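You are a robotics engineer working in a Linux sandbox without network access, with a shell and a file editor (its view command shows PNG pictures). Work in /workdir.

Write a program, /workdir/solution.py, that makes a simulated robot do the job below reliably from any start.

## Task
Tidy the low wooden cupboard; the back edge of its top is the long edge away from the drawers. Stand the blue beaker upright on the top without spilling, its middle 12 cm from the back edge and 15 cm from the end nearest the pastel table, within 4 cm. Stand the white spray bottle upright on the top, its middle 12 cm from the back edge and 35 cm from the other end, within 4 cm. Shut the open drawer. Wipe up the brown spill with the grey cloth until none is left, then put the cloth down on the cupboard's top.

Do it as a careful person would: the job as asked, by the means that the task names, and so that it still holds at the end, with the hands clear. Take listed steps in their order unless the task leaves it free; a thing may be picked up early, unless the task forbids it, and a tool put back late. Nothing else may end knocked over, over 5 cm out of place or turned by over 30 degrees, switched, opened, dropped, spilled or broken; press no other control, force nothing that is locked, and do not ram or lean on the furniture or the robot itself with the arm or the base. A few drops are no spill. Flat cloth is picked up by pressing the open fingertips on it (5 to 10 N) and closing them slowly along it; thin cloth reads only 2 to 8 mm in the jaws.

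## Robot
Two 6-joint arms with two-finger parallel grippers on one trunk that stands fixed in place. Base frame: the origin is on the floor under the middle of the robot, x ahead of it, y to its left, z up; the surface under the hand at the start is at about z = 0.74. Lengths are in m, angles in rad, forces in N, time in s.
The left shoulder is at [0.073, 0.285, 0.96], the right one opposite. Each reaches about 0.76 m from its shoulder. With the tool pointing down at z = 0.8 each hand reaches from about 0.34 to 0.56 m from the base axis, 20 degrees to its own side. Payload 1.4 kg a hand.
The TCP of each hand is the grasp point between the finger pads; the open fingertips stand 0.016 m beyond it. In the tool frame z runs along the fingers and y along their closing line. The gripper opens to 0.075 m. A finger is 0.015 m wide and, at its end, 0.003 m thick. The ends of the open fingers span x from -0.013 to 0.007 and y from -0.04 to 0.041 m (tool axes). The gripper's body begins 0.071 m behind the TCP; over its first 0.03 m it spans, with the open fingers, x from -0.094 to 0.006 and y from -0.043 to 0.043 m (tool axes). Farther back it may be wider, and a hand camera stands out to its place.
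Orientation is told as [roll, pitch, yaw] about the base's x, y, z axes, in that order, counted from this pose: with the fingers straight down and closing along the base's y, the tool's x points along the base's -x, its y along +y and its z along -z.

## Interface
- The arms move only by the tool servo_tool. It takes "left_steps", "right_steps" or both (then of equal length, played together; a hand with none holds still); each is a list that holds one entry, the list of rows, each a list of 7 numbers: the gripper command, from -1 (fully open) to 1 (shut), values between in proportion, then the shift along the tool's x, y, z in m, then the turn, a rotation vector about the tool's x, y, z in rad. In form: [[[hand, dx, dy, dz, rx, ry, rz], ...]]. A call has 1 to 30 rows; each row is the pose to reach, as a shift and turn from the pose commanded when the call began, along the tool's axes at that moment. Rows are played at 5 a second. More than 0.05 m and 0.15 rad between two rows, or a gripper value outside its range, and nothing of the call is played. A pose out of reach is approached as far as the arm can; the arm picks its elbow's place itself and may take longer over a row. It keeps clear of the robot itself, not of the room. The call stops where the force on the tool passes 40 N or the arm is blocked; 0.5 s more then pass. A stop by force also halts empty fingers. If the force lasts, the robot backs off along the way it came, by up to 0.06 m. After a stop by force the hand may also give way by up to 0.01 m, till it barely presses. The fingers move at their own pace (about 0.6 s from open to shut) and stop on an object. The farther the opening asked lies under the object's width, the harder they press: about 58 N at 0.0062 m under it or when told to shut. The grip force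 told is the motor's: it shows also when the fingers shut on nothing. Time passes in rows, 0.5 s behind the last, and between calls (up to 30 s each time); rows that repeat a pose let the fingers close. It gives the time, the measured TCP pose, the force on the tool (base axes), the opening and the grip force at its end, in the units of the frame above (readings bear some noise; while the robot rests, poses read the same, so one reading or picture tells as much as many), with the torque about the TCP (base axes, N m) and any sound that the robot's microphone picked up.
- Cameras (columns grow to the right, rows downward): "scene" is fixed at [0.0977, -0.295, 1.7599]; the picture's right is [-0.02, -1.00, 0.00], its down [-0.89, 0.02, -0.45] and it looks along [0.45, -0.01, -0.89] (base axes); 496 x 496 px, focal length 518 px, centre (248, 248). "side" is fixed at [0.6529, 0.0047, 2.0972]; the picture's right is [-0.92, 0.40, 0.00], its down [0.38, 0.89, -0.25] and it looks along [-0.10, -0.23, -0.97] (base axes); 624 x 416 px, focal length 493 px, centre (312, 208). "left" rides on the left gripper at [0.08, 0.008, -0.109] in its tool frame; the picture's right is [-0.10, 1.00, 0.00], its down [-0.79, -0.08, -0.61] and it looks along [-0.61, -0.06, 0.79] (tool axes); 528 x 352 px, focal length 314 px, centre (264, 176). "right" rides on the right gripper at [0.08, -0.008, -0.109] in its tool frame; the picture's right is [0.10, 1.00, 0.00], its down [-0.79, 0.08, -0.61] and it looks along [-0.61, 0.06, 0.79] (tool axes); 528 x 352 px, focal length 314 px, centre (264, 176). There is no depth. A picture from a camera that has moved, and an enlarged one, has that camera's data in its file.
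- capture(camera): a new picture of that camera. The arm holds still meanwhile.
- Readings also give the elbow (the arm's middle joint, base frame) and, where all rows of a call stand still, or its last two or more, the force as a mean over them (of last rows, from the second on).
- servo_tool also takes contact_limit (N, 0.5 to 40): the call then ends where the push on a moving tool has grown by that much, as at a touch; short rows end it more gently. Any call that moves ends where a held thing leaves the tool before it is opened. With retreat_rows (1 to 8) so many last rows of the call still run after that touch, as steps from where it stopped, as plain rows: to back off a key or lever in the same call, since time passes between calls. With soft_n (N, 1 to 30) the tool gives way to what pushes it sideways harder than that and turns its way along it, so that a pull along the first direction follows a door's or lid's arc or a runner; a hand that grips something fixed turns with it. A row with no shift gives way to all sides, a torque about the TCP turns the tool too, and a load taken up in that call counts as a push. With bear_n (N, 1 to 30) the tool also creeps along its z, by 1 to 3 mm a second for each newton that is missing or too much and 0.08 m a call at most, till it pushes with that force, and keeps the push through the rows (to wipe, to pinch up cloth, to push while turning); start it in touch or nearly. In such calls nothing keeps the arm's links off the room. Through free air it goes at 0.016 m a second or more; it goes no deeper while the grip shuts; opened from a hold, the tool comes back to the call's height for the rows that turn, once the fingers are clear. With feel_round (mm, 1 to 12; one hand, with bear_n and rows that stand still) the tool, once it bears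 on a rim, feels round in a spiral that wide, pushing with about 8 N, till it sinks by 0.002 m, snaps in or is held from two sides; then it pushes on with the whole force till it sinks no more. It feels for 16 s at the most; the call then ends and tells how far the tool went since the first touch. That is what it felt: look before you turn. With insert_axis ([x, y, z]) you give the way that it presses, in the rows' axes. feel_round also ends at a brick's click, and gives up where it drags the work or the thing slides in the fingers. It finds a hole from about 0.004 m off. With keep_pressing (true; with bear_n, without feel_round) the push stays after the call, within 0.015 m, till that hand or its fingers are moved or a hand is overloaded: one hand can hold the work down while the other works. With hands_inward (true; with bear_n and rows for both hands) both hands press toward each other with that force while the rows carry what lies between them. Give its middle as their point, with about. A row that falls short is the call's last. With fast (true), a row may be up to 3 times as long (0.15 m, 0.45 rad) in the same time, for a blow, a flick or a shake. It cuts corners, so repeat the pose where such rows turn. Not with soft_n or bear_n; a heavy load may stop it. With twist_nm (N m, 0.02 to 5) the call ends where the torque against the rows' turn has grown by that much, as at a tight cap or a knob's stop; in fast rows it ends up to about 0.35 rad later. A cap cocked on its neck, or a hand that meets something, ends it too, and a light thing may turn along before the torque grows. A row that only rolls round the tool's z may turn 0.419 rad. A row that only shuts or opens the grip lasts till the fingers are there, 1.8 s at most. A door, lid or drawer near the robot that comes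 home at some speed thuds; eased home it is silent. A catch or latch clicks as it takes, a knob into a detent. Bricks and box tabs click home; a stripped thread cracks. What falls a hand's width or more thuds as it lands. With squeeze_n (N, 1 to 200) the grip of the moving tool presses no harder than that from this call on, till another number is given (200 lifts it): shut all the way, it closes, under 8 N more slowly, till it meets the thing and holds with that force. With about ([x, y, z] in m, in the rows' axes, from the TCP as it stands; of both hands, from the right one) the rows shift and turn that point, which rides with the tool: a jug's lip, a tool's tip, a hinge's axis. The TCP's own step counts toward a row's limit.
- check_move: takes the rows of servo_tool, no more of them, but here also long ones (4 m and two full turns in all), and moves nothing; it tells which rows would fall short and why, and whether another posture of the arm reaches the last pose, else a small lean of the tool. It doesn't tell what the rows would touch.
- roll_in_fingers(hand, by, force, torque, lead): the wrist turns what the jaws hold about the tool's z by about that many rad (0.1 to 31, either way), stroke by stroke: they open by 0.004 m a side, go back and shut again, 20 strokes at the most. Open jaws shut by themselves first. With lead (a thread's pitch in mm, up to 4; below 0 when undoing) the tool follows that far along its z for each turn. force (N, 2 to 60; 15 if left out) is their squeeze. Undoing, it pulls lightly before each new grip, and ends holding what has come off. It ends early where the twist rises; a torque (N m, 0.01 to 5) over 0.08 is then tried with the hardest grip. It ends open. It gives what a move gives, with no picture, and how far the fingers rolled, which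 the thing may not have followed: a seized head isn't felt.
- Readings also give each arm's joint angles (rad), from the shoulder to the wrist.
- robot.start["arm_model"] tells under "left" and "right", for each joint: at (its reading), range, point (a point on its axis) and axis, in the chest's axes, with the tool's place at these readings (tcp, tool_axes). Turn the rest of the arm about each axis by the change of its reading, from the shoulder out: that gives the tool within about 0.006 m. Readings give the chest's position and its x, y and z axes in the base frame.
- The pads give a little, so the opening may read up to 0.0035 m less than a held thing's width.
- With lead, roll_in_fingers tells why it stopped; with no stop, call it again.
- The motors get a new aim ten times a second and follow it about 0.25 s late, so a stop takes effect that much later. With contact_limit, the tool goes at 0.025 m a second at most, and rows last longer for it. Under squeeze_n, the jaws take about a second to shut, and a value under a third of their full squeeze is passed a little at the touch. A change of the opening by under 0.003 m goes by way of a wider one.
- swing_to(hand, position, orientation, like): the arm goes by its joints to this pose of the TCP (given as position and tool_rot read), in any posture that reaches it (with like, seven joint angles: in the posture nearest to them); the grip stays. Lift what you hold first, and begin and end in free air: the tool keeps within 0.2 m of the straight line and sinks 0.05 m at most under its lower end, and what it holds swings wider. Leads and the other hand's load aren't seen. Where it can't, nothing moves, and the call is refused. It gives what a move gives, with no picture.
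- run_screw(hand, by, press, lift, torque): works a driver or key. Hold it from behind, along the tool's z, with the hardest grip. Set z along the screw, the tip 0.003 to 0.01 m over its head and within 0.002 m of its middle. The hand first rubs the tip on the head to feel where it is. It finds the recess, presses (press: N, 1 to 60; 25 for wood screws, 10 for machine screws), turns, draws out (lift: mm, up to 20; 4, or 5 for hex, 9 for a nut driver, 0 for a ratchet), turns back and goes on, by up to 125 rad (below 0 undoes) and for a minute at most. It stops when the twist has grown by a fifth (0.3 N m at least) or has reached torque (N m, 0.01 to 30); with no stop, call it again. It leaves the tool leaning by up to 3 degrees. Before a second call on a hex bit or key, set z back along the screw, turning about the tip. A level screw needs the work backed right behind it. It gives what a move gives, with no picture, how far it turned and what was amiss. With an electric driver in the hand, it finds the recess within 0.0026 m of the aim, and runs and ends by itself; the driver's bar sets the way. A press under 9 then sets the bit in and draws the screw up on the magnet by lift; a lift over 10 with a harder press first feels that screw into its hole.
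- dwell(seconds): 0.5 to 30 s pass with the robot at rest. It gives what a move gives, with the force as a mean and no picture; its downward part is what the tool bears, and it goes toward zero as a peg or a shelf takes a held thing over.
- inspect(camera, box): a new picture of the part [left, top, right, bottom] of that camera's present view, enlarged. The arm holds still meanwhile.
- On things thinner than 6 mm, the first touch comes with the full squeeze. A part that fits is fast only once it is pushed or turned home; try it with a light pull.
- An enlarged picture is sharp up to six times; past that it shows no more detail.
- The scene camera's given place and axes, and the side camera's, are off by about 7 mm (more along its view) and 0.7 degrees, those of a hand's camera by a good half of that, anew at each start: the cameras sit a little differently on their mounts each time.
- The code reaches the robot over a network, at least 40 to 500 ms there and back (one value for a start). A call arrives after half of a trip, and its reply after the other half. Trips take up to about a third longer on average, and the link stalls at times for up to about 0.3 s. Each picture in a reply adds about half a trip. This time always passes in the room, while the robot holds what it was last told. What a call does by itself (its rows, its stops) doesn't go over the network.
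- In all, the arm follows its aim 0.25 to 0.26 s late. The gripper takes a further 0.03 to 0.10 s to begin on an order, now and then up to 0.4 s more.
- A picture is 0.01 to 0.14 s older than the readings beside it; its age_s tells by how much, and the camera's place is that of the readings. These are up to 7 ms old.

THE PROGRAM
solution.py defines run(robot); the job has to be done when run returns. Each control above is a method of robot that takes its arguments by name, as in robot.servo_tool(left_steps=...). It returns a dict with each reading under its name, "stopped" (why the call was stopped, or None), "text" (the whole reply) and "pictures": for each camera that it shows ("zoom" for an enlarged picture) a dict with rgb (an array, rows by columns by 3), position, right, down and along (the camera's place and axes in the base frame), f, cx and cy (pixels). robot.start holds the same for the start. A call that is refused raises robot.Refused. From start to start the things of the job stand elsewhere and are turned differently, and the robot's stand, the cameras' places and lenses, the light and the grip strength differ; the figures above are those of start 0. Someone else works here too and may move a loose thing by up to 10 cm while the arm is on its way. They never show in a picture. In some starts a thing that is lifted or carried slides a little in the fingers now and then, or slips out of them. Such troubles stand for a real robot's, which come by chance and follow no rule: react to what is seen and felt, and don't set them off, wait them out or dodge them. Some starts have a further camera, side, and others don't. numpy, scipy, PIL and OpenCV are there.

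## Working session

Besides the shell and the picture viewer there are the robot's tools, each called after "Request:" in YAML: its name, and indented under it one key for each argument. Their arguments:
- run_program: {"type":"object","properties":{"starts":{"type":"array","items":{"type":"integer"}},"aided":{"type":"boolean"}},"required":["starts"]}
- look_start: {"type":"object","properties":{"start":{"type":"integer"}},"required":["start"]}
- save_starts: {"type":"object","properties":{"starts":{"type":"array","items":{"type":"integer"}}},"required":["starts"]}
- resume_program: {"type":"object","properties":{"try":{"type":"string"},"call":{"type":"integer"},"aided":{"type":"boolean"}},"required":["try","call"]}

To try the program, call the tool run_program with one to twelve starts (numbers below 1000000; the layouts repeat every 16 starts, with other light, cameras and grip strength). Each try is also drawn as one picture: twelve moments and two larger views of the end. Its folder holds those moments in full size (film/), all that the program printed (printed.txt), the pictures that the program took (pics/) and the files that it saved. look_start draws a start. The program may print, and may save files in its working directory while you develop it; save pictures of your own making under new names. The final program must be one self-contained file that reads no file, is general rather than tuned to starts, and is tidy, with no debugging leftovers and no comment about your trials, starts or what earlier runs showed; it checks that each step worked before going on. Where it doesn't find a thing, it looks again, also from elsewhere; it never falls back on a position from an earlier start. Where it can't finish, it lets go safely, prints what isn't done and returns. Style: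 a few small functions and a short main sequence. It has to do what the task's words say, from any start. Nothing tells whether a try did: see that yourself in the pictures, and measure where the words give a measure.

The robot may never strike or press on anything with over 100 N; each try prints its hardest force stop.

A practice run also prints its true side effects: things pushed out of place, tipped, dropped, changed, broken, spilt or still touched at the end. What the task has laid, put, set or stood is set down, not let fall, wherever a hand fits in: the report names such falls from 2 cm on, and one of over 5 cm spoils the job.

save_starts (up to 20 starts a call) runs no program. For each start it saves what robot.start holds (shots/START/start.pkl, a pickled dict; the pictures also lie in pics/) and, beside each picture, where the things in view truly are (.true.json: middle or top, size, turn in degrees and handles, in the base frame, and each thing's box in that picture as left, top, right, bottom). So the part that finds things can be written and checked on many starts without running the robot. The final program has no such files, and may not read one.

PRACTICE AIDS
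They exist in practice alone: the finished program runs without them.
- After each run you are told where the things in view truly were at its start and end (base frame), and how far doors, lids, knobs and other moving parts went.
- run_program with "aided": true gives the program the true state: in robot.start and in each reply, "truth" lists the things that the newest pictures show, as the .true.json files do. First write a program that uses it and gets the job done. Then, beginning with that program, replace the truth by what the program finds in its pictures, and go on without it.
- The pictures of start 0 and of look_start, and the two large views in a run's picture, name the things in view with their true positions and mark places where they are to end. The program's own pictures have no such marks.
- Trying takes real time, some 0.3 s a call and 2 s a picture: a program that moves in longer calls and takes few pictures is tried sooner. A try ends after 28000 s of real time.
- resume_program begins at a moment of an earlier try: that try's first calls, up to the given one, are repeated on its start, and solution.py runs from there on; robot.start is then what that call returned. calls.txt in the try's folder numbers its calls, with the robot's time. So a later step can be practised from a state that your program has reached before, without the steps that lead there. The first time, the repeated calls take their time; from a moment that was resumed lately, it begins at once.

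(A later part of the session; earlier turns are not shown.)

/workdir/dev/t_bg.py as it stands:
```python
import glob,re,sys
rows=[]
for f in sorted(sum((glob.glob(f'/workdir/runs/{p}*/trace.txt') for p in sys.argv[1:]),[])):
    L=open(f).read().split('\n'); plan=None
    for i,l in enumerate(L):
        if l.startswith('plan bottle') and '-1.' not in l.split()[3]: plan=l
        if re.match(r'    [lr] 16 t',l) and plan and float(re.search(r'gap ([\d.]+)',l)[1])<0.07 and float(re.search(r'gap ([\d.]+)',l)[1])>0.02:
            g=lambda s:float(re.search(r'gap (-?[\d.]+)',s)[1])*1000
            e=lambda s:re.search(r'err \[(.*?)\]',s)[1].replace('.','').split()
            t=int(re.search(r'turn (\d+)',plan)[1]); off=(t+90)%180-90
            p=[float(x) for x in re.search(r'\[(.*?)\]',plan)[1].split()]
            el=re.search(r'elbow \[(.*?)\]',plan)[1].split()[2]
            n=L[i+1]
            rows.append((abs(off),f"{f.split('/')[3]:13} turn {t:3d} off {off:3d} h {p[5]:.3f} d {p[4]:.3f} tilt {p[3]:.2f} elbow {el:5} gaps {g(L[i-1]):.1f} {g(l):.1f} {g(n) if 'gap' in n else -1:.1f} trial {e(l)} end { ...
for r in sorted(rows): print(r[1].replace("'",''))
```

```bash
cd /workdir/dev; export OMP_NUM_THREADS=1; python rep.py 036; python t_bg.py 036; grep -h -B3 "TROUBLE out of reach" ../runs/036_*/trace.txt | cut -c1-200
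```

```text
0 (0) | beaker[-116,24] s0.29[22,-37,8] !!the beaker has been moved!! beaker[-116,24] s0.84[-26,23,7] s0.72[-1,4,0] beaker[-14,2] | bottle[-211,-20] s0.47[-22,17,-2] s0.46[8,-4,6] bottle[5,-15] | CLICK | !!the cloth is not in the fingers!! stains 2252 <row 21 (right hand): the held thing left the tool; the comma> stains 0 | beaker[-14,2] | bottle[5,-15] 
2 (2) | beaker[-118,-18] s0.76[-26,5,16] !!the beaker has been moved!! beaker[-118,-18] s0.48[29,-1,-14] s0.58[-9,2,0] beaker[0,6] | bottle[-85,27] !!out of reach!! bottle[-85,27] s0.37[-18,3,5] s0.35[1,-2,-1] bottle[3,-5] | CLICK | !!the cloth is not in the fingers!! stains 2460 stains 0 | beaker[0,6] | bottle[3,-5] 
8 (8) | beaker[-174,22] s0.76[-54,-50,8] !!the beaker is not where it was!! beaker[-174,22] s0.67[11,-19,9] s0.79[-3,0,-1] beaker[0,6] | bottle[-181,-39] !!out of reach!! bottle[-181,-39] s0.31[-19,17,12] s0.29[3,1,0] bottle[1,-15] | CLICK | !!the cloth is not in the fingers!! stains 2448 stains 0 | beaker[0,6] | bottle[1,-15] 
10 (10) | beaker[-294,73] s0.38[-31,-88,30] !!the beaker is not where it was!! beaker[-294,73] s0.56[1,-23,21] s0.73[-1,-2,-5] <row 16 (right hand): the held thing left the tool; the comma> beaker[-260,68] s0.62[1,0,6] s0.74[-1,-1,-6] beaker[-21,-7] | bottle[-118,43] s0.33[-13,11,9] !!the bottle has been moved!! bottle[-118,43] s0.44[6,-2,-6] s0.46[0,-4,0] bottle[0,-5] | CLICK | !!the cloth is not in the fingers!! stains 2273 stains 0 | beaker[-21,-7] | bottle[0,-5] 
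036_start2    turn 181 off   1 h 0.141 d 0.020 tilt 1.62 elbow 1.08  gaps 44.6 44.6 44.6 trial [1, -1, -0] end [-1, -0, -1] 
036_start8    turn 340 off -20 h 0.155 d 0.019 tilt 1.67 elbow 0.74  gaps 40.1 40.1 39.8 trial [1, 0, -2] end [-3, 2, -4] 
036_start0    turn  28 off  28 h 0.156 d 0.020 tilt 1.66 elbow 0.76  gaps 42.7 42.7 42.6 trial [3, 3, 0] end [2, -0, 2] 
036_start10   turn  70 off  70 h 0.162 d 0.016 tilt 1.68 elbow 0.87  gaps 50.2 29.8 29.6 trial [4, -1, 24] end [1, 0, 6] 
FAKE bottle [0.0715 0.0358 0.    ] [-0.2603  0.1679  0.    ]
plan bottle left -1.3048 [ 0.4059 -0.0318  0.      1.6095  0.0178  0.135 ] turn 178 room [-1.2] elbow [0.24 0.24 0.24 0.24 0.24 0.24 0.24 0.24]
plan bottle right -1.3034 [-0.1981  0.0003  0.      1.615   0.0155  0.1354] turn 182 room [-1.2] elbow [1.41 0.91 0.24 0.24 1.02 1.6  1.59 1.98]
TROUBLE out of reach
--
FAKE bottle [ 0.0763 -0.0239  0.    ] [-0.3187  0.1463 -0.    ]
plan bottle left -1.3132 [0.8759 0.0541 0.0006 1.6674 0.02   0.151 ] turn 345 room [-1.2] elbow [0.24 0.24 0.24 0.24 0.24 0.24 0.24 0.24]
plan bottle right -1.3043 [0.4458 0.0041 0.     1.616  0.0175 0.1378] turn 356 room [-1.2] elbow [0.77 0.24 0.24 0.24 0.77 1.57 1.57 1.96]
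TROUBLE out of reach
```

View /workdir/dev/v.png

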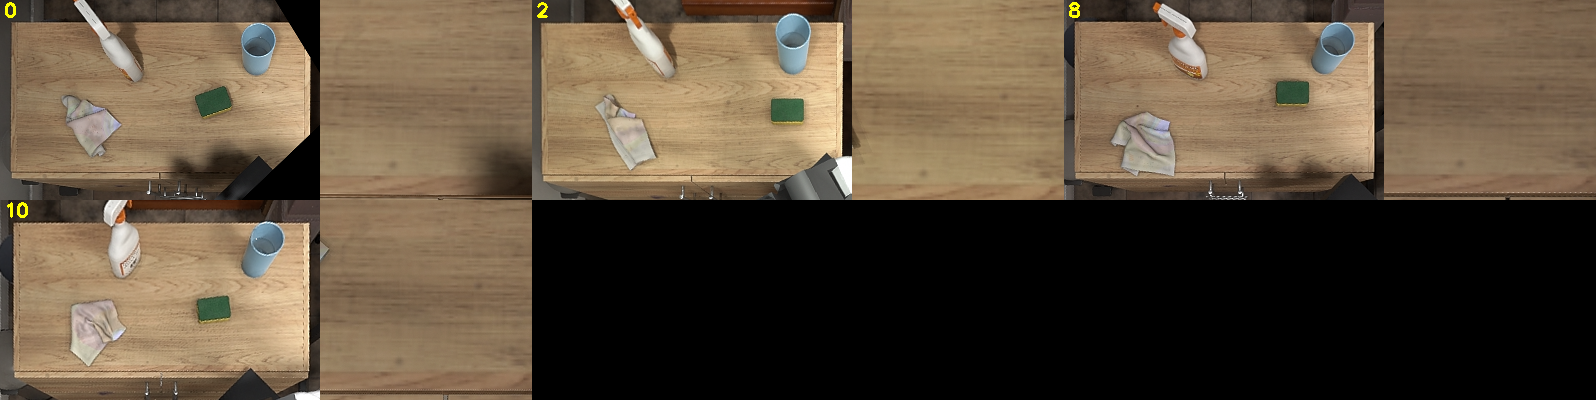

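```bash
cd /workdir/dev; ls; cat build.sh; wc -l p*.py; cat p1_model.py p2_arm.py
```

```text
a.txt
aid.py
b.txt
build.sh
cat.py
coll.py
core0.py
dbg.py
dr.py
ed.py
exp1.py
exp10.py
exp11.py
exp12.py
exp2.py
exp3.py
exp4.py
exp5.py
exp6.py
exp7.py
exp8.py
exp9.py
fake.py
feas.py
full.py
k1.py
k2.py
k3.py
keep.pkl
keep2.pkl
log.pkl
m1.png
m2.png
m3.png
mk16.py
mont.py
old2_p1.py
old2_p2.py
old2_p3.py
old2_p4.py
old3_p4.py
old3_p5.py
old_p1.py
old_p2.py
p1_model.py
p2_arm.py
p3_see.py
p4_look.py
p5_steps.py
pnp.py
rep.py
sh.py
showlog.py
sights.pkl
t_al.py
t_all.py
t_b.py
t_bg.py
t_c.py
t_dr.py
t_flat.py
t_fp.py
t_g.py
t_hand.py
t_m.py
t_park.py
t_plan.py
t_rect.py
t_s.py
t_shape.py
t_sp.py
t_top.py
t_whole.py
truth.py
util.py
v.png
v2.png
vis.py
x_test.py
x_views.py
cd /workdir/dev
cat p1_model.py p2_arm.py p3_see.py p4_look.py p5_steps.py > full.py
if [ "$1" = final ]; then grep -v '#DBG' full.py | cat -s > /dev/null; python - <<'PY'
import re
s=''.join(l for l in open('full.py') if '#DBG' not in l)
s=re.sub(r'\n{4,}','\n\n\n',s)
open('../solution.py','w').write(s)
PY
else cat full.py dbg.py $1 > ../solution.py; fi
  230 p1_model.py
  192 p2_arm.py
  239 p3_see.py
  117 p4_look.py
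  374 p5_steps.py
   40 pnp.py
 1192 total
from collections import namedtuple
from functools import partial
from itertools import product

import cv2
import numpy as np
from scipy.spatial.transform import Rotation

UP = np.array([0.0, 0.0, 1.0])
TOP = 0.74                                    # height of the cupboard's top
END, BACK, FRONT = 0.45, 0.235, -0.235        # its edges in its own frame: x to the right, y to the back
DRAWER_LOW, DRAWER_HIGH = 0.285, 0.48


class Trouble(Exception):
    """A step did not work out."""


# ---------------------------------------------------------------- poses (4 x 4, base frame)

def pose(position, yaw=0.0):
    return tool_pose(position, yaw, np.pi)


def tool_pose(position, yaw, tilt, roll=0.0):
    """The fingers lean out from straight down by tilt, toward the heading yaw."""
    angles = np.stack(np.broadcast_arrays(yaw, np.pi - tilt, roll), -1)
    result = np.tile(np.eye(4), angles.shape[:-1] + (1, 1))
    result[..., :3, :3] = Rotation.from_euler('ZYZ', angles).as_matrix()
    result[..., :3, 3] = position
    return result


def place(frame, points):
    origin = frame[:3, 3] if frame.ndim == 2 else frame[:, None, :3, 3]
    return np.asarray(points, float) @ frame[..., :3, :3].swapaxes(-1, -2) + origin


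def local(frame, points):
    return (np.asarray(points, float) - frame[:3, 3]) @ frame[:3, :3]


def shifted(frame, shift):
    result = frame.copy()
    result[..., :3, 3] += shift
    return result


def turned(frame, pivot, spins):
    """A frame turned about a point by each of the rotation vectors."""
    result = pose(pivot, np.zeros(len(spins)))
    result[:, :3, :3] = Rotation.from_rotvec(spins).as_matrix()
    return result @ shifted(frame, -pivot)


def apart(one, other):
    return np.linalg.norm(one[:3, 3] - other[:3, 3])


def heading(angle):
    return np.stack([np.cos(angle), np.sin(angle), 0 * angle], -1)


def bearing(vector):
    return np.arctan2(vector[1], vector[0])


def between(start, end):
    """Closely spaced poses on the straight way from start to end."""
    shift = end[:3, 3] - start[:3, 3]
    spin = Rotation.from_matrix(end[:3, :3] @ start[:3, :3].T).as_rotvec()
    count = int(max(np.linalg.norm(shift) / 0.004, np.linalg.norm(spin) / 0.015)) + 2
    parts = np.linspace(0, 1, count)[:, None]
    way = np.tile(start, (count, 1, 1))
    way[:, :3, :3] = Rotation.from_rotvec(parts * spin).as_matrix() @ start[:3, :3]
    way[:, :3, 3] += parts * shift
    return way


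def through(*corners):
    return np.concatenate([between(a, b) for a, b in zip(corners, corners[1:])])


# ---------------------------------------------------------------- the arm's model
# A posture is (yaw, shoulder, elbow, wrist pitch, wrist bend, roll), alike for both arms.

SHOULDER = {'left': np.array([0.06, 0.3, 0.96]), 'right': np.array([0.06, -0.3, 0.96])}
HUB, UPPER, FORE, KINK, WRIST, HAND, CRANK = 0.02, 0.264, 0.2522, 0.2402, 0.074, 0.1663, 0.044
LOWEST = np.array([-2.5, -1.45, KINK + 0.2, -1.48, -1.45, -1.98])
HIGHEST = np.array([2.5, 2.0, 2.95, 1.48, 1.45, 1.98])
STIFFNESS = np.array([80.0, 80.0, 80.0, 10.0, 10.0, 10.0])    # N m per rad
BODY_BALLS = np.array([[-0.044, 0, -0.125, 0.034], [-0.085, 0, -0.09, 0.022], [0.085, 0, -0.117, 0.02],
                       [0.05, 0, -0.118, 0.012], [0.015, 0, -0.118, 0.012]]
                      + [[x, y, -0.075, 0.017] for x in (-0.008, -0.044, -0.08) for y in (-0.03, 0, 0.03)])
FINGER_BALLS = np.array([[0, 0.002, 0.01, 0.007], [-0.002, 0.004, -0.008, 0.009], [-0.016, 0.004, -0.008, 0.009],
                         [-0.004, 0.009, -0.03, 0.012], [-0.036, 0.009, -0.03, 0.012], [-0.007, 0.014, -0.053, 0.015],
                         [-0.044, 0.014, -0.053, 0.015], [-0.08, 0.008, -0.055, 0.013]])


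def forward(side, postures):
    """The tool poses of postures, and balls (x, y, z, radius) that cover the arm's links."""
    yaw, shoulder, elbow, pitch, bend, roll = np.atleast_2d(postures).T[..., None]
    out, across = heading(yaw[:, 0]), heading(yaw[:, 0] + np.pi / 2)

    def link(angle):
        return np.sin(angle) * out + np.cos(angle) * UP

    root = SHOULDER[side] + HUB * out
    knee = root + UPPER * link(shoulder)
    wrist = knee + FORE * link(shoulder + elbow - KINK)
    along, under = link(shoulder + elbow + pitch), link(shoulder + elbow + pitch + np.pi / 2)
    centre = wrist + WRIST * along
    z = np.cos(bend) * along + np.sin(bend) * across
    x = np.cos(roll) * under + np.sin(roll) * np.cross(z, under)
    tools = np.tile(np.eye(4), (len(z), 1, 1))
    tools[:, :3] = np.stack([x, np.cross(z, x), z, centre + HAND * z + CRANK * x], -1)
    bracket = knee + 0.06 * link(shoulder + elbow - np.pi / 2)
    balls = [(root + t * (knee - root), 0.035) for t in (0.5, 0.75)] + [(knee, 0.05)]
    balls += [(bracket + t * (wrist - bracket), 0.042) for t in np.linspace(0, 1, 6)]
    balls += [(centre, 0.04), (centre - 0.055 * under, 0.04)]
    return tools, np.stack([np.column_stack([c, np.full(len(c), r)]) for c, r in balls], 1)


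def inverse(side, tools):
    """The postures for tool poses; for those out of reach, the elbow is stretched."""
    x, _, z, position = np.reshape(tools, (-1, 4, 4))[:, :3].transpose(2, 0, 1)
    centre = position - HAND * z - CRANK * x - SHOULDER[side]
    yaw = bearing(centre.T)
    out, across = heading(yaw), heading(yaw + np.pi / 2)
    lean = (np.arctan2((z * out).sum(1), z[:, 2]) + 1) % (2 * np.pi) - 1
    far, high = (centre * out).sum(1) - HUB - WRIST * np.sin(lean), centre[:, 2] - WRIST * np.cos(lean)
    cosine = (far ** 2 + high ** 2 - UPPER ** 2 - FORE ** 2) / (2 * UPPER * FORE)
    fold = np.arccos(np.clip(cosine, -1, 1))
    shoulder = np.arctan2(far, high) - np.arctan2(FORE * np.sin(fold), UPPER + FORE * cosine)
    under = np.cos(lean)[:, None] * out - np.sin(lean)[:, None] * UP
    roll = np.arctan2((x * np.cross(z, under)).sum(1), (x * under).sum(1))
    bend = np.arcsin(np.clip((z * across).sum(1), -1, 1))
    return np.column_stack([yaw, shoulder, fold + KINK, lean - shoulder - fold - KINK, bend, roll])


def slack(postures):
    """How far the nearest joint is from its limit."""
    return np.minimum(postures - LOWEST, HIGHEST - postures).min(-1)


def jacobian(side, postures):
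    tips = np.stack([forward(side, postures + 1e-4 * joint)[0][:, :3, 3] for joint in np.eye(7, 6)], -1)
    return (tips[..., :-1] - tips[..., -1:]) / 1e-4


def give(side, postures, force):
    """How far the soft joints yield to a force on the tool."""
    return np.asarray(force, float) @ jacobian(side, postures) / STIFFNESS


def hardness(side, postures, direction):
    """The force per metre with which the tool resists a shift in this direction."""
    levers = jacobian(side, postures)
    return np.linalg.norm(np.linalg.inv(levers / STIFFNESS @ levers.swapaxes(1, 2) + 1e-7 * np.eye(3)) @ direction, axis=1)


def arm_balls(side, postures, gap, fingers=True):
    """Balls that cover the arm and its hand, for each posture."""
    tools, links = forward(side, postures)
    finger = FINGER_BALLS[FINGER_BALLS[:, 2] < (1 if fingers else -0.05)] + [0, gap / 2, 0, 0]
    hand = np.tile(np.vstack([BODY_BALLS, finger, finger * [1, -1, 1, 1]]), (len(tools), 1, 1))
    hand[..., :3] = hand[..., :3] @ tools[:, :3, :3].transpose(0, 2, 1) + tools[:, None, :3, 3]
    return np.concatenate([links, hand], 1)


# ---------------------------------------------------------------- keeping clear
# An obstacle is (frame, lowest corner, highest corner).

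TRUNK = [(np.eye(4), (-0.08, -0.425, 0.805), (0.17, 0.425, 0.855)),
         (np.eye(4), (-0.09, -0.09, 0.0), (0.09, 0.09, 0.81)),
         (np.eye(4), (-0.075, -0.04, 0.85), (0.005, 0.04, 1.6))]


def furniture(top, drawer):
    """The cupboard with its handles and drawer, and the bounds of the free room around it."""
    high = DRAWER_HIGH - TOP
    return [(top, (-END, FRONT, -TOP), (END, BACK, 0)),
            (top, (-0.055, FRONT - 0.048, -0.22), (0.055, FRONT, -0.04)),
            (top, (-END, FRONT - drawer, -TOP), (END, FRONT, high)),
            (top, (-0.095, FRONT - drawer - 0.048, -0.37), (0.095, FRONT, -0.35)),
            (top, (-2, -2, -TOP), (-END - 0.2, 2, 2)),
            (top, (-2, BACK + 0.2, -TOP), (2, 2, 2)),
            (top, (END + 0.15, -2, -TOP), (2, 2, 0.2))]


def clearance(balls, obstacles):
    """For each posture's balls, the least distance to any obstacle."""
    least = np.full(balls.shape[:-1], np.inf)
    for frame, low, high in obstacles:
        points = local(frame, balls[..., :3])
        outside = np.maximum(low - points, points - high)
        least = np.minimum(least, np.linalg.norm(np.maximum(outside, 0), axis=-1) + np.minimum(outside.max(-1), 0))
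    return (least - balls[..., 3]).min(-1)


def sweep(start, end, step=0.05):
    return np.linspace(start, end, int(np.abs(end - start).max() / step) + 2)


def route(start, end, free, rng):
    """Corner postures of a free way from start to end: two trees grow toward each other."""
    trees = ([[start]], [[end]])
    target = end
    for turn in range(1500):
        tips = []
        for tree in trees if turn % 2 else trees[::-1]:
            branch = min(tree, key=lambda b: np.abs(b[-1] - target).sum())
            line = sweep(branch[-1], target)
            target = line[max(np.argmin(np.append(free(line), False)) - 1, 0)]
            tips.append(branch + [target])
            tree.append(tips[-1])
        if np.allclose(tips[0][-1], tips[1][-1]):
            first, second = tips if turn % 2 else tips[::-1]
            return shortened(first + second[::-1], free)
        target = np.clip(rng.uniform(-0.3, 1.3) * (end - start) + start + rng.normal(0, 0.7, 6), LOWEST + 0.1, HIGHEST - 0.1)
    raise Trouble('no free way for the arm')


def shortened(corners, free):
    line = np.concatenate([sweep(a, b, 0.2) for a, b in zip(corners, corners[1:])])
    kept = [0]
    while kept[-1] < len(line) - 1:
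        ends = range(len(line) - 1, kept[-1] + 1, -1)
        kept.append(next((k for k in ends if free(sweep(line[kept[-1]], line[k])).all()), kept[-1] + 1))
    return line[kept]


# ---------------------------------------------------------------- moving

OPEN = 0.075
TIP = np.array([0.007, 0.0, 0.016])           # the fingers' foremost corner, in the tool's frame


class Cell:
    """The robot, its newest readings, and what is known of the room."""

    def __init__(self, robot):
        self.robot, self.reply = robot, robot.start
        self.rng = np.random.default_rng(0)
        self.top, self.things = None, {}
        self.drawer, self.pushes, self.latched = 0.0, 0, False
        self.spill = self.stains = self.cloth_place = None
        self.arms = [Arm(self, side) for side in SHOULDER]

    def picture(self, camera):
        reply = self.robot.capture(camera=camera)
        note(self, camera, reply['pictures'][camera], reply)  #DBG
        return reply['pictures'][camera]

    def boxes(self, but=None):
        return [(frame, *bounds(name)) for name, frame in self.things.items() if name != but]


class Arm:
    """One arm. Its joints are soft, so it is told to go beyond where it shall be."""

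    def __init__(self, cell, side):
        self.cell, self.side, self.gap, self.parked = cell, side, OPEN, False
        self.told, self.trim = self.posture, np.zeros(6)
        self.offset = np.zeros(3)             # from where the scene camera sees a place to where this arm reads it
        self.aim = self.told  #DBG

    def reading(self, name):
        return self.cell.reply[f'{self.side}_{name}']

    @property
    def tool(self):
        result = pose(self.reading('position'))
        result[:3, :3] = Rotation.from_euler('xyz', self.reading('tool_rot')).as_matrix() * [-1, 1, -1]
        return result

    @property
    def posture(self):
        joints, sign = self.reading('joint angles'), 1 if self.side == 'right' else -1
        return np.array([sign * joints[0], joints[1], joints[3], joints[4], sign * (np.pi / 2 - joints[5]), sign * joints[6]])

    def obstacles(self, but=None):
        cell = self.cell
        other = next(arm for arm in cell.arms if arm is not self)
        frame = pose(SHOULDER[other.side], other.posture[0])
        centres = local(frame, arm_balls(other.side, other.posture, OPEN)[0, :, :3])
        room = [(shifted(box, self.offset), *corners) for box, *corners in cell.boxes(but) + furniture(cell.top, cell.drawer)]
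        return room + TRUNK + [(frame, centres.min(0) - 0.05, centres.max(0) + 0.05)]

    def send(self, rows, gaps):
        """Command up to 30 postures in one call; False if the robot stopped on the way."""
        steps = np.linalg.inv(forward(self.side, self.told)[0]) @ forward(self.side, rows)[0]
        table = np.column_stack([np.clip(1 - 2 * np.broadcast_to(gaps, len(rows)) / OPEN, -1, 1), steps[:, :3, 3],
                                 Rotation.from_matrix(steps[:, :3, :3]).as_rotvec()])
        self.cell.reply = self.cell.robot.servo_tool(**{self.side + '_steps': [table.tolist()]})
        self.show(self.told, rows, self.aim, '')  #DBG
        self.told = self.posture if self.cell.reply['stopped'] else rows[-1]
        return not self.cell.reply['stopped']

    def play(self, postures, step=0.03, force=(0, 0, 0)):
        """Go through postures that begin with the present one; False if the robot stopped on the way."""
        self.aim = postures[-1]  #DBG
        told = postures + self.trim + give(self.side, postures, force)
        told = thinned(self.side, told + np.linspace(1, 0, len(told))[:, None] * (self.told - told[0]), step)
        return all(self.send(told[first:first + 30], self.gap) for first in range(0, len(told), 30))

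    def stroke(self, start, *legs, force=np.zeros(3), gaps=None):
        """One call of legs (pose, force to exert, rows); the aim leads the hand by what the joints yield."""
        rows = []
        for end, push, count in legs:
            way = between(start, end)
            for part in np.arange(1, count + 1) / count:
                posture = inverse(self.side, way[round(part * (len(way) - 1))])
                rows.append((posture + self.trim + give(self.side, posture, force + part * (push - force)))[0])
            start, force = end, push
        self.aim = posture[0]  #DBG
        return self.send(np.array(rows), self.gap if gaps is None else gaps)

    def move(self, *corners, step=0.02):
        if not self.play(inverse(self.side, through(self.tool, *corners)), step):
            raise Trouble(f'the {self.side} arm was stopped: {self.cell.reply["stopped"]}')

    def settle(self, target, within=0.003, step=0.02):
        """Move to a pose, and make up for how far the joints stay behind."""
        for attempt in range(4):
            if apart(self.tool, target) > within:
                self.trim += 0.8 * bool(attempt) * (inverse(self.side, target)[0] - self.posture)
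                self.move(target, step=step)

    def relax(self):
        """Stop pushing."""
        self.play(inverse(self.side, between(self.tool, self.tool)))

    def press(self, way, direction, limit):
        """Follow a way, pushing harder where held up, until the force passes the limit; True if a catch clicks first."""
        depth, force = way[:, :3, 3] @ direction, 0
        while force <= limit:
            before = self.tool[:3, 3] @ direction
            aim = way[min(np.searchsorted(depth, before + 0.012), len(way) - 1)]
            self.play(inverse(self.side, between(self.tool, aim)), 0.008, force * direction)
            if 'click' in str(self.cell.reply.get('heard')):
                return True
            if self.tool[:3, 3] @ direction - before < 0.004:
                force += 3
        return False

    def rub(self, target, force):
        """Slide to a pose, pressing down."""
        along = (target - self.tool)[:3, 3] * (1, 1, 0)
        self.play(inverse(self.side, between(self.tool, target)), 0.02, force * (0.4 * along / np.linalg.norm(along) - UP))

    def grip(self, gap):
        self.gap = gap
        self.send([self.told], gap)
        return self.reading('finger_gap')

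    def travel(self, goal, gap=OPEN):
        """Go to a posture, well clear of everything."""
        self.gap, self.parked = gap, False
        ends, obstacles = np.array([self.posture, goal]), self.obstacles()

        def room(postures):
            return clearance(arm_balls(self.side, postures, self.gap), obstacles)

        tight = room(ends) - 0.003

        def free(postures):
            gone = np.abs(postures[:, None] - ends).max(-1)
            return room(postures) > np.minimum((tight + 0.06 * np.maximum(gone - 0.15, 0)).min(1), 0.055)

        corners = route(*ends, free, self.cell.rng)
        self.told, self.trim = self.posture, np.zeros(6)
        if not self.play(np.concatenate([sweep(a, b, 0.005) for a, b in zip(corners, corners[1:])])):
            raise Trouble(f'the {self.side} arm was stopped: {self.cell.reply["stopped"]}')

    def show(self, before, rows, goal, tag):  #DBG
        r = self.cell.reply  #DBG
        err = (1000 * (self.tool[:3, 3] - forward(self.side, goal)[0][0, :3, 3])).round()  #DBG
        MOVES.append((self.side, before, np.array(rows), goal, self.posture, None, self.reading('force'), self.reading('moment'), r['stopped']))  #DBG
        say('   ', self.side[0], len(rows), 't', r['time'], self.reading('position'), 'err', err, 'F', self.reading('force'), 'gap', self.reading('finger_gap'), 'q', self.posture.round(2), 'lag', (1000 * (self.posture - rows[-1])).round(), tag or '', r['stopped'] or '', [l for l in r['text'].split('\n') if not l.startswith(('left', 'right', 'chest', 'time'))] or '')  #DBG


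def thinned(side, postures, step):
    """Evenly spread postures of a dense way, no farther apart than a row may be."""
    way = forward(side, postures)[0]
    shifts = np.linalg.norm(np.diff(way[:, :3, 3], axis=0), axis=1)
    turns = Rotation.from_matrix(way[1:, :3, :3] @ way[:-1, :3, :3].transpose(0, 2, 1)).magnitude()
    length = np.append(0, np.cumsum(np.maximum(shifts, 0.3 * turns) / step + 1e-9))
    marks = np.linspace(0, length[-1], int(length[-1]) + 2)[1:]
    return np.column_stack([np.interp(marks, length, joint) for joint in postures.T])


def best(value, low, high, rng, count=400, rounds=8):
    """The highest value and its parameters between low and high: sampled, then narrowed down."""
    tried = rng.uniform(low, high, (4 * count, len(low)))
    values = value(tried)
    for spread in np.geomspace(0.1, 0.004, rounds):
        order = np.argsort(-values)[:max(count // 15, 10)]
        base, one, other = tried[rng.choice(order, (3, count))]
        fresh = np.clip(base + 0.6 * (one - other) + rng.normal(0, spread, base.shape) * np.subtract(high, low), low, high)
        tried, values = np.vstack([tried[order], fresh]), np.append(values[order], value(fresh))
    return values.max(), tried[values.argmax()]


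def way_room(side, ways, gap, obstacles, fingers=True):
    """For each way (poses in a row), the least clearance along it; far below zero where it is out of reach."""
    postures = inverse(side, ways).reshape(len(ways), -1, 6)
    room = slack(postures).min(1)
    room[np.abs(np.diff(postures, axis=1)).max((1, 2), initial=0) > 1.2] = -9
    good = room > 0
    room -= 1
    if good.any():
        balls = arm_balls(side, postures[good].reshape(-1, 6), gap, fingers)
        room[good] = clearance(balls, obstacles).reshape(good.sum(), -1).min(1)
    return room


def tip_at(position, yaw, tilt, roll=0.0):
    """The tool pose that has the fingers' foremost corner at this position."""
    result = tool_pose(position, yaw, tilt, roll)
    result[..., :3, 3] -= result[..., :3, :3] @ TIP
    return result
```

```bash
cd /workdir/dev; cat p3_see.py p4_look.py
```

```text
# ---------------------------------------------------------------- seeing
# A thing's shape is a list of convex parts (colour, corner points); the bottle's nozzle points along its x.

def rings(*levels):
    """Corner points of a round part; a level is (height, half length, half width)."""
    around = heading(np.linspace(0, 2 * np.pi, 28, endpoint=False))
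    return np.vstack([around * [long, wide, 0] + height * UP for height, long, wide in levels])


def slab(half, *profile):
    return np.array([[x, y, z] for x, z in profile for y in (-half, half)])


BODY = np.array([[0.0, 0.052, 0.028], [0.097, 0.0535, 0.029], [0.113, 0.05, 0.0273], [0.137, 0.038, 0.021],
                 [0.165, 0.0223, 0.0197], [0.184, 0.014, 0.0137], [0.21, 0.0135, 0.0135]])
TRIGGER = slab(0.006, (0.037, 0.202), (0.044, 0.202), (0.0465, 0.221), (0.04, 0.245), (0.032, 0.245))
HEEL = slab(0.012, (-0.041, 0.232), (-0.031, 0.226), (-0.018, 0.24), (-0.023, 0.268), (-0.033, 0.262))
SHAPES = {
    'beaker': [('blue', rings((0, 0.04, 0.04), (0.13, 0.0445, 0.0445)))],
    'bottle': [('white', rings(*pair)) for pair in zip(BODY, BODY[1:])] + [
        ('orange', rings((0.21, 0.0163, 0.0163), (0.228, 0.0163, 0.0163))),
        ('orange', rings((0.228, 0.01, 0.01), (0.24, 0.01, 0.01))),
        ('white', slab(0.012, (-0.023, 0.24), (0.01, 0.241), (0.043, 0.249), (0.043, 0.27), (-0.023, 0.268))),
        ('orange', slab(0.008, (0.043, 0.25), (0.0575, 0.25), (0.0575, 0.266), (0.043, 0.266))),
        ('orange', TRIGGER), ('white', HEEL)],
    'sponge': [('green', slab(0.03, (-0.045, 0.008), (0.045, 0.008), (0.045, 0.03), (-0.045, 0.03)))]}
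YAWS = {'beaker': [0.0], 'bottle': np.arange(16) * np.pi / 8, 'sponge': np.arange(8) * np.pi / 8}
CELL = 0.0015
FLAT = np.moveaxis(np.mgrid[-END:END:CELL, FRONT + 0.01:BACK:CELL, 0:1][..., 0], 0, -1)    # points all over the top


def bounds(name):
    points = np.vstack([points for _, points in SHAPES[name]])
    return points.min(0), points.max(0)


def grid(xs, ys, step):
    """Points of a level grid over these ranges."""
    return np.mgrid[xs[0]:xs[1]:step, ys[0]:ys[1]:step, 0:1].reshape(3, -1).T


def project(picture, points):
    seen = np.asarray(points) - picture['position']
    depth = np.maximum(seen @ picture['along'], 0.01)
    return np.stack([picture['cx'] - 0.5 + picture['f'] * (seen @ picture['right']) / depth,
                     picture['cy'] - 0.5 + picture['f'] * (seen @ picture['down']) / depth], -1)


def sample(picture, image, points):
    """An image's values where rows of points show in the picture; nan outside it."""
    return cv2.remap(image, np.float32(project(picture, points)), None, cv2.INTER_LINEAR, borderValue=[np.nan] * 3)


def blur(image, pixels):
    return cv2.GaussianBlur(image, (0, 0), pixels)


def ramp(values, low, high):
    return np.clip((values - low) / (high - low), 0, 1)


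def logs(picture):
    return np.log(blur(np.float32(picture['rgb']), 0.8) + 8)


def colours(picture):
    """For each colour, how much every pixel looks like it, from 0 to 1."""
    red, green, blue = logs(picture).transpose(2, 0, 1)
    lit = ramp(green, 3.2, 3.9)
    return {'wood': np.exp(-((red - green - 0.16) / 0.13) ** 4 - ((green - blue - 0.26) / 0.17) ** 4) * ramp(green, 3.9, 4.8),
            'blue': ramp(blue - red, -0.05, 0.25) * ramp(blue - green, -0.3, -0.12) * lit,
            'green': ramp(green - np.maximum(red, blue), 0.05, 0.25) * lit,
            'orange': ramp(red - blue, 0.5, 1.3) * ramp(red, 4.0, 4.9),
            'white': ramp(blue - np.abs(red - blue - 0.06), 3.9, 5.4)}


def outline(picture, shape, frame, spacing):
    """The colour edges that a thing shows: for each colour, points and their outward directions in its frame."""
    canvas, hulls = np.full(picture['rgb'].shape[:2], -1, np.float32), {}
    eye = local(frame, picture['position'])
    for part in np.argsort([-np.linalg.norm(points.mean(0) - eye) for _, points in shape]):
        pixels = np.int32(16 * project(picture, place(frame, shape[part][1])))
        hulls[part] = cv2.convexHull(pixels, returnPoints=False)[:, 0]
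        cv2.fillConvexPoly(canvas, pixels[hulls[part]], int(part), shift=4)
    names, edges = np.array([colour for colour, _ in shape] + ['']), {}
    pixel = np.linalg.norm(eye) / picture['f']
    for part, hull in hulls.items():
        loop = shape[part][1][np.append(hull, hull[0])]
        length = np.append(0, np.cumsum(np.linalg.norm(np.diff(loop, axis=0), axis=1)))
        marks = np.arange(0, length[-1], spacing)
        points, ahead = (np.column_stack([np.interp(marks + lead, length, axis) for axis in loop.T]) for lead in (0, 1e-5))
        out = np.cross(ahead - points, points - eye)
        out /= np.linalg.norm(out, axis=1, keepdims=True)
        x, y = np.int32(project(picture, place(frame, [points - 2 * pixel * out, points + 2 * pixel * out])) + 0.5).transpose(2, 0, 1)
        inner, outer = np.int32(canvas[np.clip(y, 0, canvas.shape[0] - 1), np.clip(x, 0, canvas.shape[1] - 1)])
        within = ((x > 8) & (y > 8) & (x < canvas.shape[1] - 8) & (y < canvas.shape[0] - 8)).all(0)
        shown = within & (inner == part) & (names[outer] != names[part])
        edges.setdefault(shape[part][0], []).extend(np.stack([points, out], 1)[shown])
    return {colour: np.array(pairs) for colour, pairs in edges.items() if pairs}


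def contrast(picture, maps, edges, frames, rim):
    """For each frame, how much more the colours show a rim's width inside the edges than outside them.

    White in shade can be darker than what lies behind it, so its edges count either way."""
    total = np.zeros(len(frames))
    for colour, pairs in edges.items():
        inner, outer = (sample(picture, maps[colour], place(frames, pairs[:, 0] + side * pairs[:, 1])) for side in (-rim, rim))
        step = np.nan_to_num(inner - outer)
        total += (np.maximum(step, -0.8 * step) if colour == 'white' else step).sum(1)
    return total / max(sum(map(len, edges.values())), 30)


def softened(picture, maps, point, rim):
    pixels = 0.7 * rim * picture['f'] / np.linalg.norm(point - picture['position'])
    return {colour: blur(image, pixels) for colour, image in maps.items()}


def top_edges():
    """The back edge and the ends of the top: wood lies inside them and none beyond."""
    points = np.vstack([np.linspace((-END, BACK, 0), (END, BACK, 0), 40)]
                       + [np.linspace((x, FRONT, 0), (x, BACK, 0), 20) for x in (-END, END)])
    return {'wood': np.stack([points, np.repeat([(0, 1, 0), (-1, 0, 0), (1, 0, 0)], (40, 20, 20), 0)], 1)}


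def find_top(picture, rng):
    """The frame of the cupboard's top, which has its drawers toward the robot, and how well it fits."""
    face, maps = grid((-0.4, 0.4), (-0.2, 0.2), 0.08), colours(picture)
    found, span = np.array([0.4, 0.0, 0.0]), np.array([0.6, 1.0, 1.2])

    def frames(p):
        return pose(np.column_stack([p[:, :2], np.full(len(p), TOP)]), np.arctan2(p[:, 1], p[:, 0]) - np.pi / 2 + p[:, 2])

    def value(p):
        covered = np.nan_to_num(sample(picture, soft['wood'], place(frames(p), face))).mean(1)
        return contrast(picture, soft, top_edges(), frames(p), rim) + 20 * rim * covered

    for rim, count in ((0.03, 1500), (0.012, 500), (0.004, 200)):
        soft = softened(picture, maps, TOP * UP, rim)
        match, found = best(value, found - span, found + span, rng, count)
        span = np.array([4, 4, 6]) * rim
    return frames(found[None])[0], match


def aligned(picture, top, span, rng):
    """A picture with its camera turned by up to span, so that it shows the top in its known place; None if it does not."""
    maps, turn = colours(picture), np.zeros(3)

    def value(p):
        return contrast(picture, soft, top_edges(), turned(top, picture['position'], p), rim) - 0.04 * ((p / span) ** 2).sum(1)

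    for rim, reach in ((0.012, span), (0.004, span / 4)):
        soft = softened(picture, maps, top[:3, 3], rim)
        match, turn = best(value, turn - reach, turn + reach, rng)
    say('aligned', round(match, 2), np.degrees(turn).round(1))  #DBG
    if match > 0.08:
        return {**picture, **{axis: Rotation.from_rotvec(-turn).apply(np.array(picture[axis])) for axis in ('right', 'down', 'along')}}


def search(picture, name, top):
    """The frame on the cupboard's top in which a thing shows best, roughly."""
    soft, tried = softened(picture, colours(picture), top[:3, 3], 0.007), []
    shifts = grid((-0.11, 0.11), (-0.12, 0.12), 0.008) @ top[:3, :3].T
    for middle in place(top, grid((-0.33, 0.34), (-0.12, 0.13), 0.22)):
        for yaw in YAWS[name]:
            frames = pose(middle + shifts, np.full(len(shifts), bearing(top[:3, 0]) + yaw))
            edges = outline(picture, SHAPES[name], pose(middle, bearing(top[:3, 0]) + yaw), 0.008)
            values = contrast(picture, soft, edges, frames, 0.007)
            tried.append((values.max(), frames[values.argmax()]))
    return max(tried, key=lambda pair: pair[0])[1]


def fit(picture, name, frame, spans, rng, pivot):
    """The frame near this one (by spans of shift, and of turn about the pivot) that fits a picture, and how well."""
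    maps, spans, found = colours(picture), np.array(spans) + 1e-9, np.zeros(6)

    def frames(p):
        return shifted(turned(frame, pivot, p[:, 3:]), p[:, :3])

    def value(p):
        return contrast(picture, soft, edges, frames(p), rim) - 0.01 * ((p / spans) ** 2).sum(1)

    for rim, reach in ((0.006, 1.0), (0.003, 0.6), (0.0015, 0.3), (0.0015, 0.15)):
        soft = softened(picture, maps, pivot, rim)
        edges = outline(picture, SHAPES[name], frames(found[None])[0], 0.002)
        match, found = best(value, found - reach * spans, found + reach * spans, rng, 200, 14)
    return frames(found[None])[0], match


def drawer_gap(picture, top):
    """How far the drawer stands out, if its grey inside shows behind its wooden front."""
    gaps, across = np.mgrid[0.03:0.25:0.002, -0.38:0.38:0.01]
    red, _, blue = logs(picture).transpose(2, 0, 1)
    inside, front = (sample(picture, red - blue, place(top, np.stack([across, FRONT - gaps + back, 0 * gaps + DRAWER_HIGH - TOP], -1)))
                     for back in (0.03, 0.01))
    edge = (ramp(np.nan_to_num(front - inside), 0, 0.5) * (inside < 0.25)).mean(1)
    say('drawer edge', edge.max(), gaps[edge.argmax(), 0])  #DBG
    if edge.max() > 0.18:
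        return gaps[edge.argmax(), 0]


def flat_view(picture, top, boxes):
    """The colours at the points of FLAT, against that of the wood; nan where one of the boxes stands in the way."""
    image = logs(picture)
    for frame, low, high in boxes:
        corners = place(frame, list(product(*zip(np.subtract(low, 0.015), np.add(high, 0.015)))))
        if ((corners - picture['position']) @ picture['along']).min() > 0.03:
            cv2.fillConvexPoly(image, cv2.convexHull(np.int32(project(picture, corners))), [np.nan] * 3)
    view = sample(picture, image, place(top, FLAT))
    return view - np.nanmedian(view, (0, 1))


def patches(mask, least):
    """The parts of a mask over FLAT that are at least so many points wide."""
    return cv2.morphologyEx(np.uint8(mask), cv2.MORPH_OPEN, np.ones((least, least))) > 0


def grown(mask, margin):
    return cv2.dilate(np.uint8(mask), np.ones((2 * round(margin / CELL) + 1,) * 2)) > 0


def cloth_depth(view):
    """For each point of FLAT, how far it lies inside the grey cloth."""
    grey = (view[..., 0] - view[..., 2] < -0.18) & (view[..., 1] > -0.9)
    solid = cv2.morphologyEx(cv2.medianBlur(np.uint8(grey), 7), cv2.MORPH_CLOSE, np.ones((17, 17)))
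    return CELL * cv2.distanceTransform(np.pad(solid, 1), cv2.DIST_L2, 5)[1:-1, 1:-1]


def puddle(view):
    """Which points of FLAT are browner and darker than the wood."""
    return patches((view[..., 0] - view[..., 2] > 0.22) & (view[..., 2] < -0.35), 7)


def stains(view):
    """Which points of FLAT are darker or yellower than the wood around them."""
    blue = np.uint8(np.clip(128 + 100 * np.nan_to_num(view[..., 2]), 0, 255))
    return patches(cv2.medianBlur(blue, 41) - np.int16(blue) > 15, 3) | puddle(view)


# ---------------------------------------------------------------- looking

# Postures, but for the yaw.
FOLDED, HELD_OUT, LOOKOUT = (-0.75, 2.0, 0.75, 0, 0), (1.0, 1.6, -1.0, 0, 0), (-0.3, 1.7, 1.35, 0, 0)


def hidden(picture, balls, points):
    """For each posture's balls, the share of the points that they hide from a camera."""
    rays = points - picture['position']
    rays /= np.linalg.norm(rays, axis=1, keepdims=True)
    centres = balls[..., :3] - picture['position']
    misses = (centres ** 2).sum(-1)[..., None] - (centres @ rays.T) ** 2
    return (misses < (balls[..., 3:] + 0.02) ** 2).any(-2).mean(-1)


def park(cell):
    """Rest the arms, folded or else held out low, clear of everything and where they hide least from the scene camera."""
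    points = np.vstack([place(cell.top, np.mgrid[-END:END:19j, FRONT:BACK:9j, 0:0.15:2j].reshape(3, -1).T),
                        *(place(frame, np.linspace(low, high, 60)) for frame, low, high in cell.boxes())])
    postures = np.array([(yaw, *bends) for bends in (FOLDED, HELD_OUT) for yaw in np.linspace(-2.2, 2.2, 23)])
    for arm in cell.arms:
        if not arm.parked:
            balls = arm_balls(arm.side, postures, OPEN)
            cost = (hidden(cell.robot.start['pictures']['scene'], balls, points) + (clearance(balls, arm.obstacles()) < 0.06)
                    + 0.004 * np.abs(postures[:, 0] - arm.posture[0]) + 0.15 * (postures[:, 1] > 0))
            arm.travel(postures[cost.argmin()])
            arm.parked = True


def close_up(cell, points):
    """An enlarged picture of the part of the scene that shows these points."""
    picture = cell.robot.start['pictures']['scene']
    pixels, size = project(picture, points), picture['rgb'].shape[1::-1]
    box = [*np.clip(pixels.min(0), 0, np.subtract(size, 20)), *np.clip(pixels.max(0), 20, size)]
    reply = cell.robot.inspect(camera='scene', box=[int(edge) for edge in box])
    note(cell, 'zoom', reply['pictures']['zoom'], reply)  #DBG
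    return reply['pictures']['zoom']


def views(cell):
    """Pictures of the cupboard's top from one place after another, each with how far its camera may be turned off."""
    yield cell.picture('scene'), 0
    if 'side' in cell.robot.start['pictures']:
        yield cell.picture('side'), 0.025
    targets = place(cell.top, [(END - 0.15, 0, 0), (0.15 - END, 0, 0)])
    for arm, target in sorted(product(cell.arms, targets), key=lambda pair: np.linalg.norm(pair[1] - SHOULDER[pair[0].side])):
        posture = np.array([bearing(target - SHOULDER[arm.side]), *LOOKOUT])
        if slack(posture) > 0 and clearance(arm_balls(arm.side, posture, OPEN), arm.obstacles()) > 0.05:
            arm.travel(posture)
            picture = cell.picture(arm.side)
            park(cell)
            yield picture, 0.12


def find(cell, name, finder):
    """What the finder makes out in the first view that shows it."""
    for picture, span in views(cell):
        picture = aligned(picture, cell.top, span, cell.rng) if span else picture
        found = picture and finder(cell, picture)
        if found is not None:
            return found
    raise Trouble(f'the {name} is not to be seen')


def open_view(cell, picture):
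    """The colours over the top, but for where the robot or a thing stands in the way."""
    balls = np.vstack([arm_balls(arm.side, arm.posture, OPEN)[0] for arm in cell.arms])
    arms = [(pose(ball[:3]), [-0.7 * ball[3]] * 3, [0.7 * ball[3]] * 3) for ball in balls]
    return flat_view(picture, cell.top, cell.boxes() + TRUNK[:1] + arms)


def spot(cell, picture, name):
    """Note and return a thing's frame, if the picture shows it standing on the top."""
    rough = search(picture, name, cell.top)
    frame, match = fit(picture, name, rough, (0.015, 0.015, 0, 0, 0, 0.3), cell.rng, rough[:3, 3])
    say('spot', name, round(match, 2), local(cell.top, frame[:3, 3]))  #DBG
    if match > 0.14:
        cell.things[name] = frame
        return frame


def spot_all(cell, picture):
    for name in SHAPES:
        spot(cell, picture, name)


def survey(cell, picture):
    """Note where the cupboard, its drawer and the things on it are; True if the cupboard shows well."""
    top, match = find_top(picture, cell.rng)
    if match > 0.15 or cell.top is None:
        cell.top = top
        cell.drawer = drawer_gap(picture, top) or cell.drawer
        spot_all(cell, picture)
    return match > 0.15


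def sees_cupboard(cell):
    return any(survey(cell, picture) for picture, _ in views(cell))


def sight(arm, name, span):
    """A thing's frame as this arm reads places, from the hand's camera; the scene tells if the thing has been moved."""
    cell, known = arm.cell, arm.cell.things[name]
    spot(cell, cell.picture('scene'), name)
    picture = cell.picture(arm.side)
    for seen in [cell.things[name], known] if apart(cell.things[name], known) > 0.015 else [known]:
        frame = shifted(seen, arm.offset)
        pivot = frame[:3, 3] + GRASPS[name].height * UP
        fitted, match = fit(picture, name, frame, (span, span, span, 0.12, 0.12, 0.2), cell.rng, pivot)
        offset = arm.offset + place(fitted, local(frame, pivot)) - pivot
        say('sight', name, round(match, 2), offset - arm.offset, np.degrees(Rotation.from_matrix(fitted[:3, :3] @ frame[:3, :3].T).as_rotvec()).round(1), 'MOVED' * (seen is not known))  #DBG
        if match > 0.14 and np.linalg.norm(offset) < 0.065:
            cell.things[name], arm.offset = seen, offset
            return shifted(seen, offset)
    raise Trouble(f'the {name} is not where it was')
```

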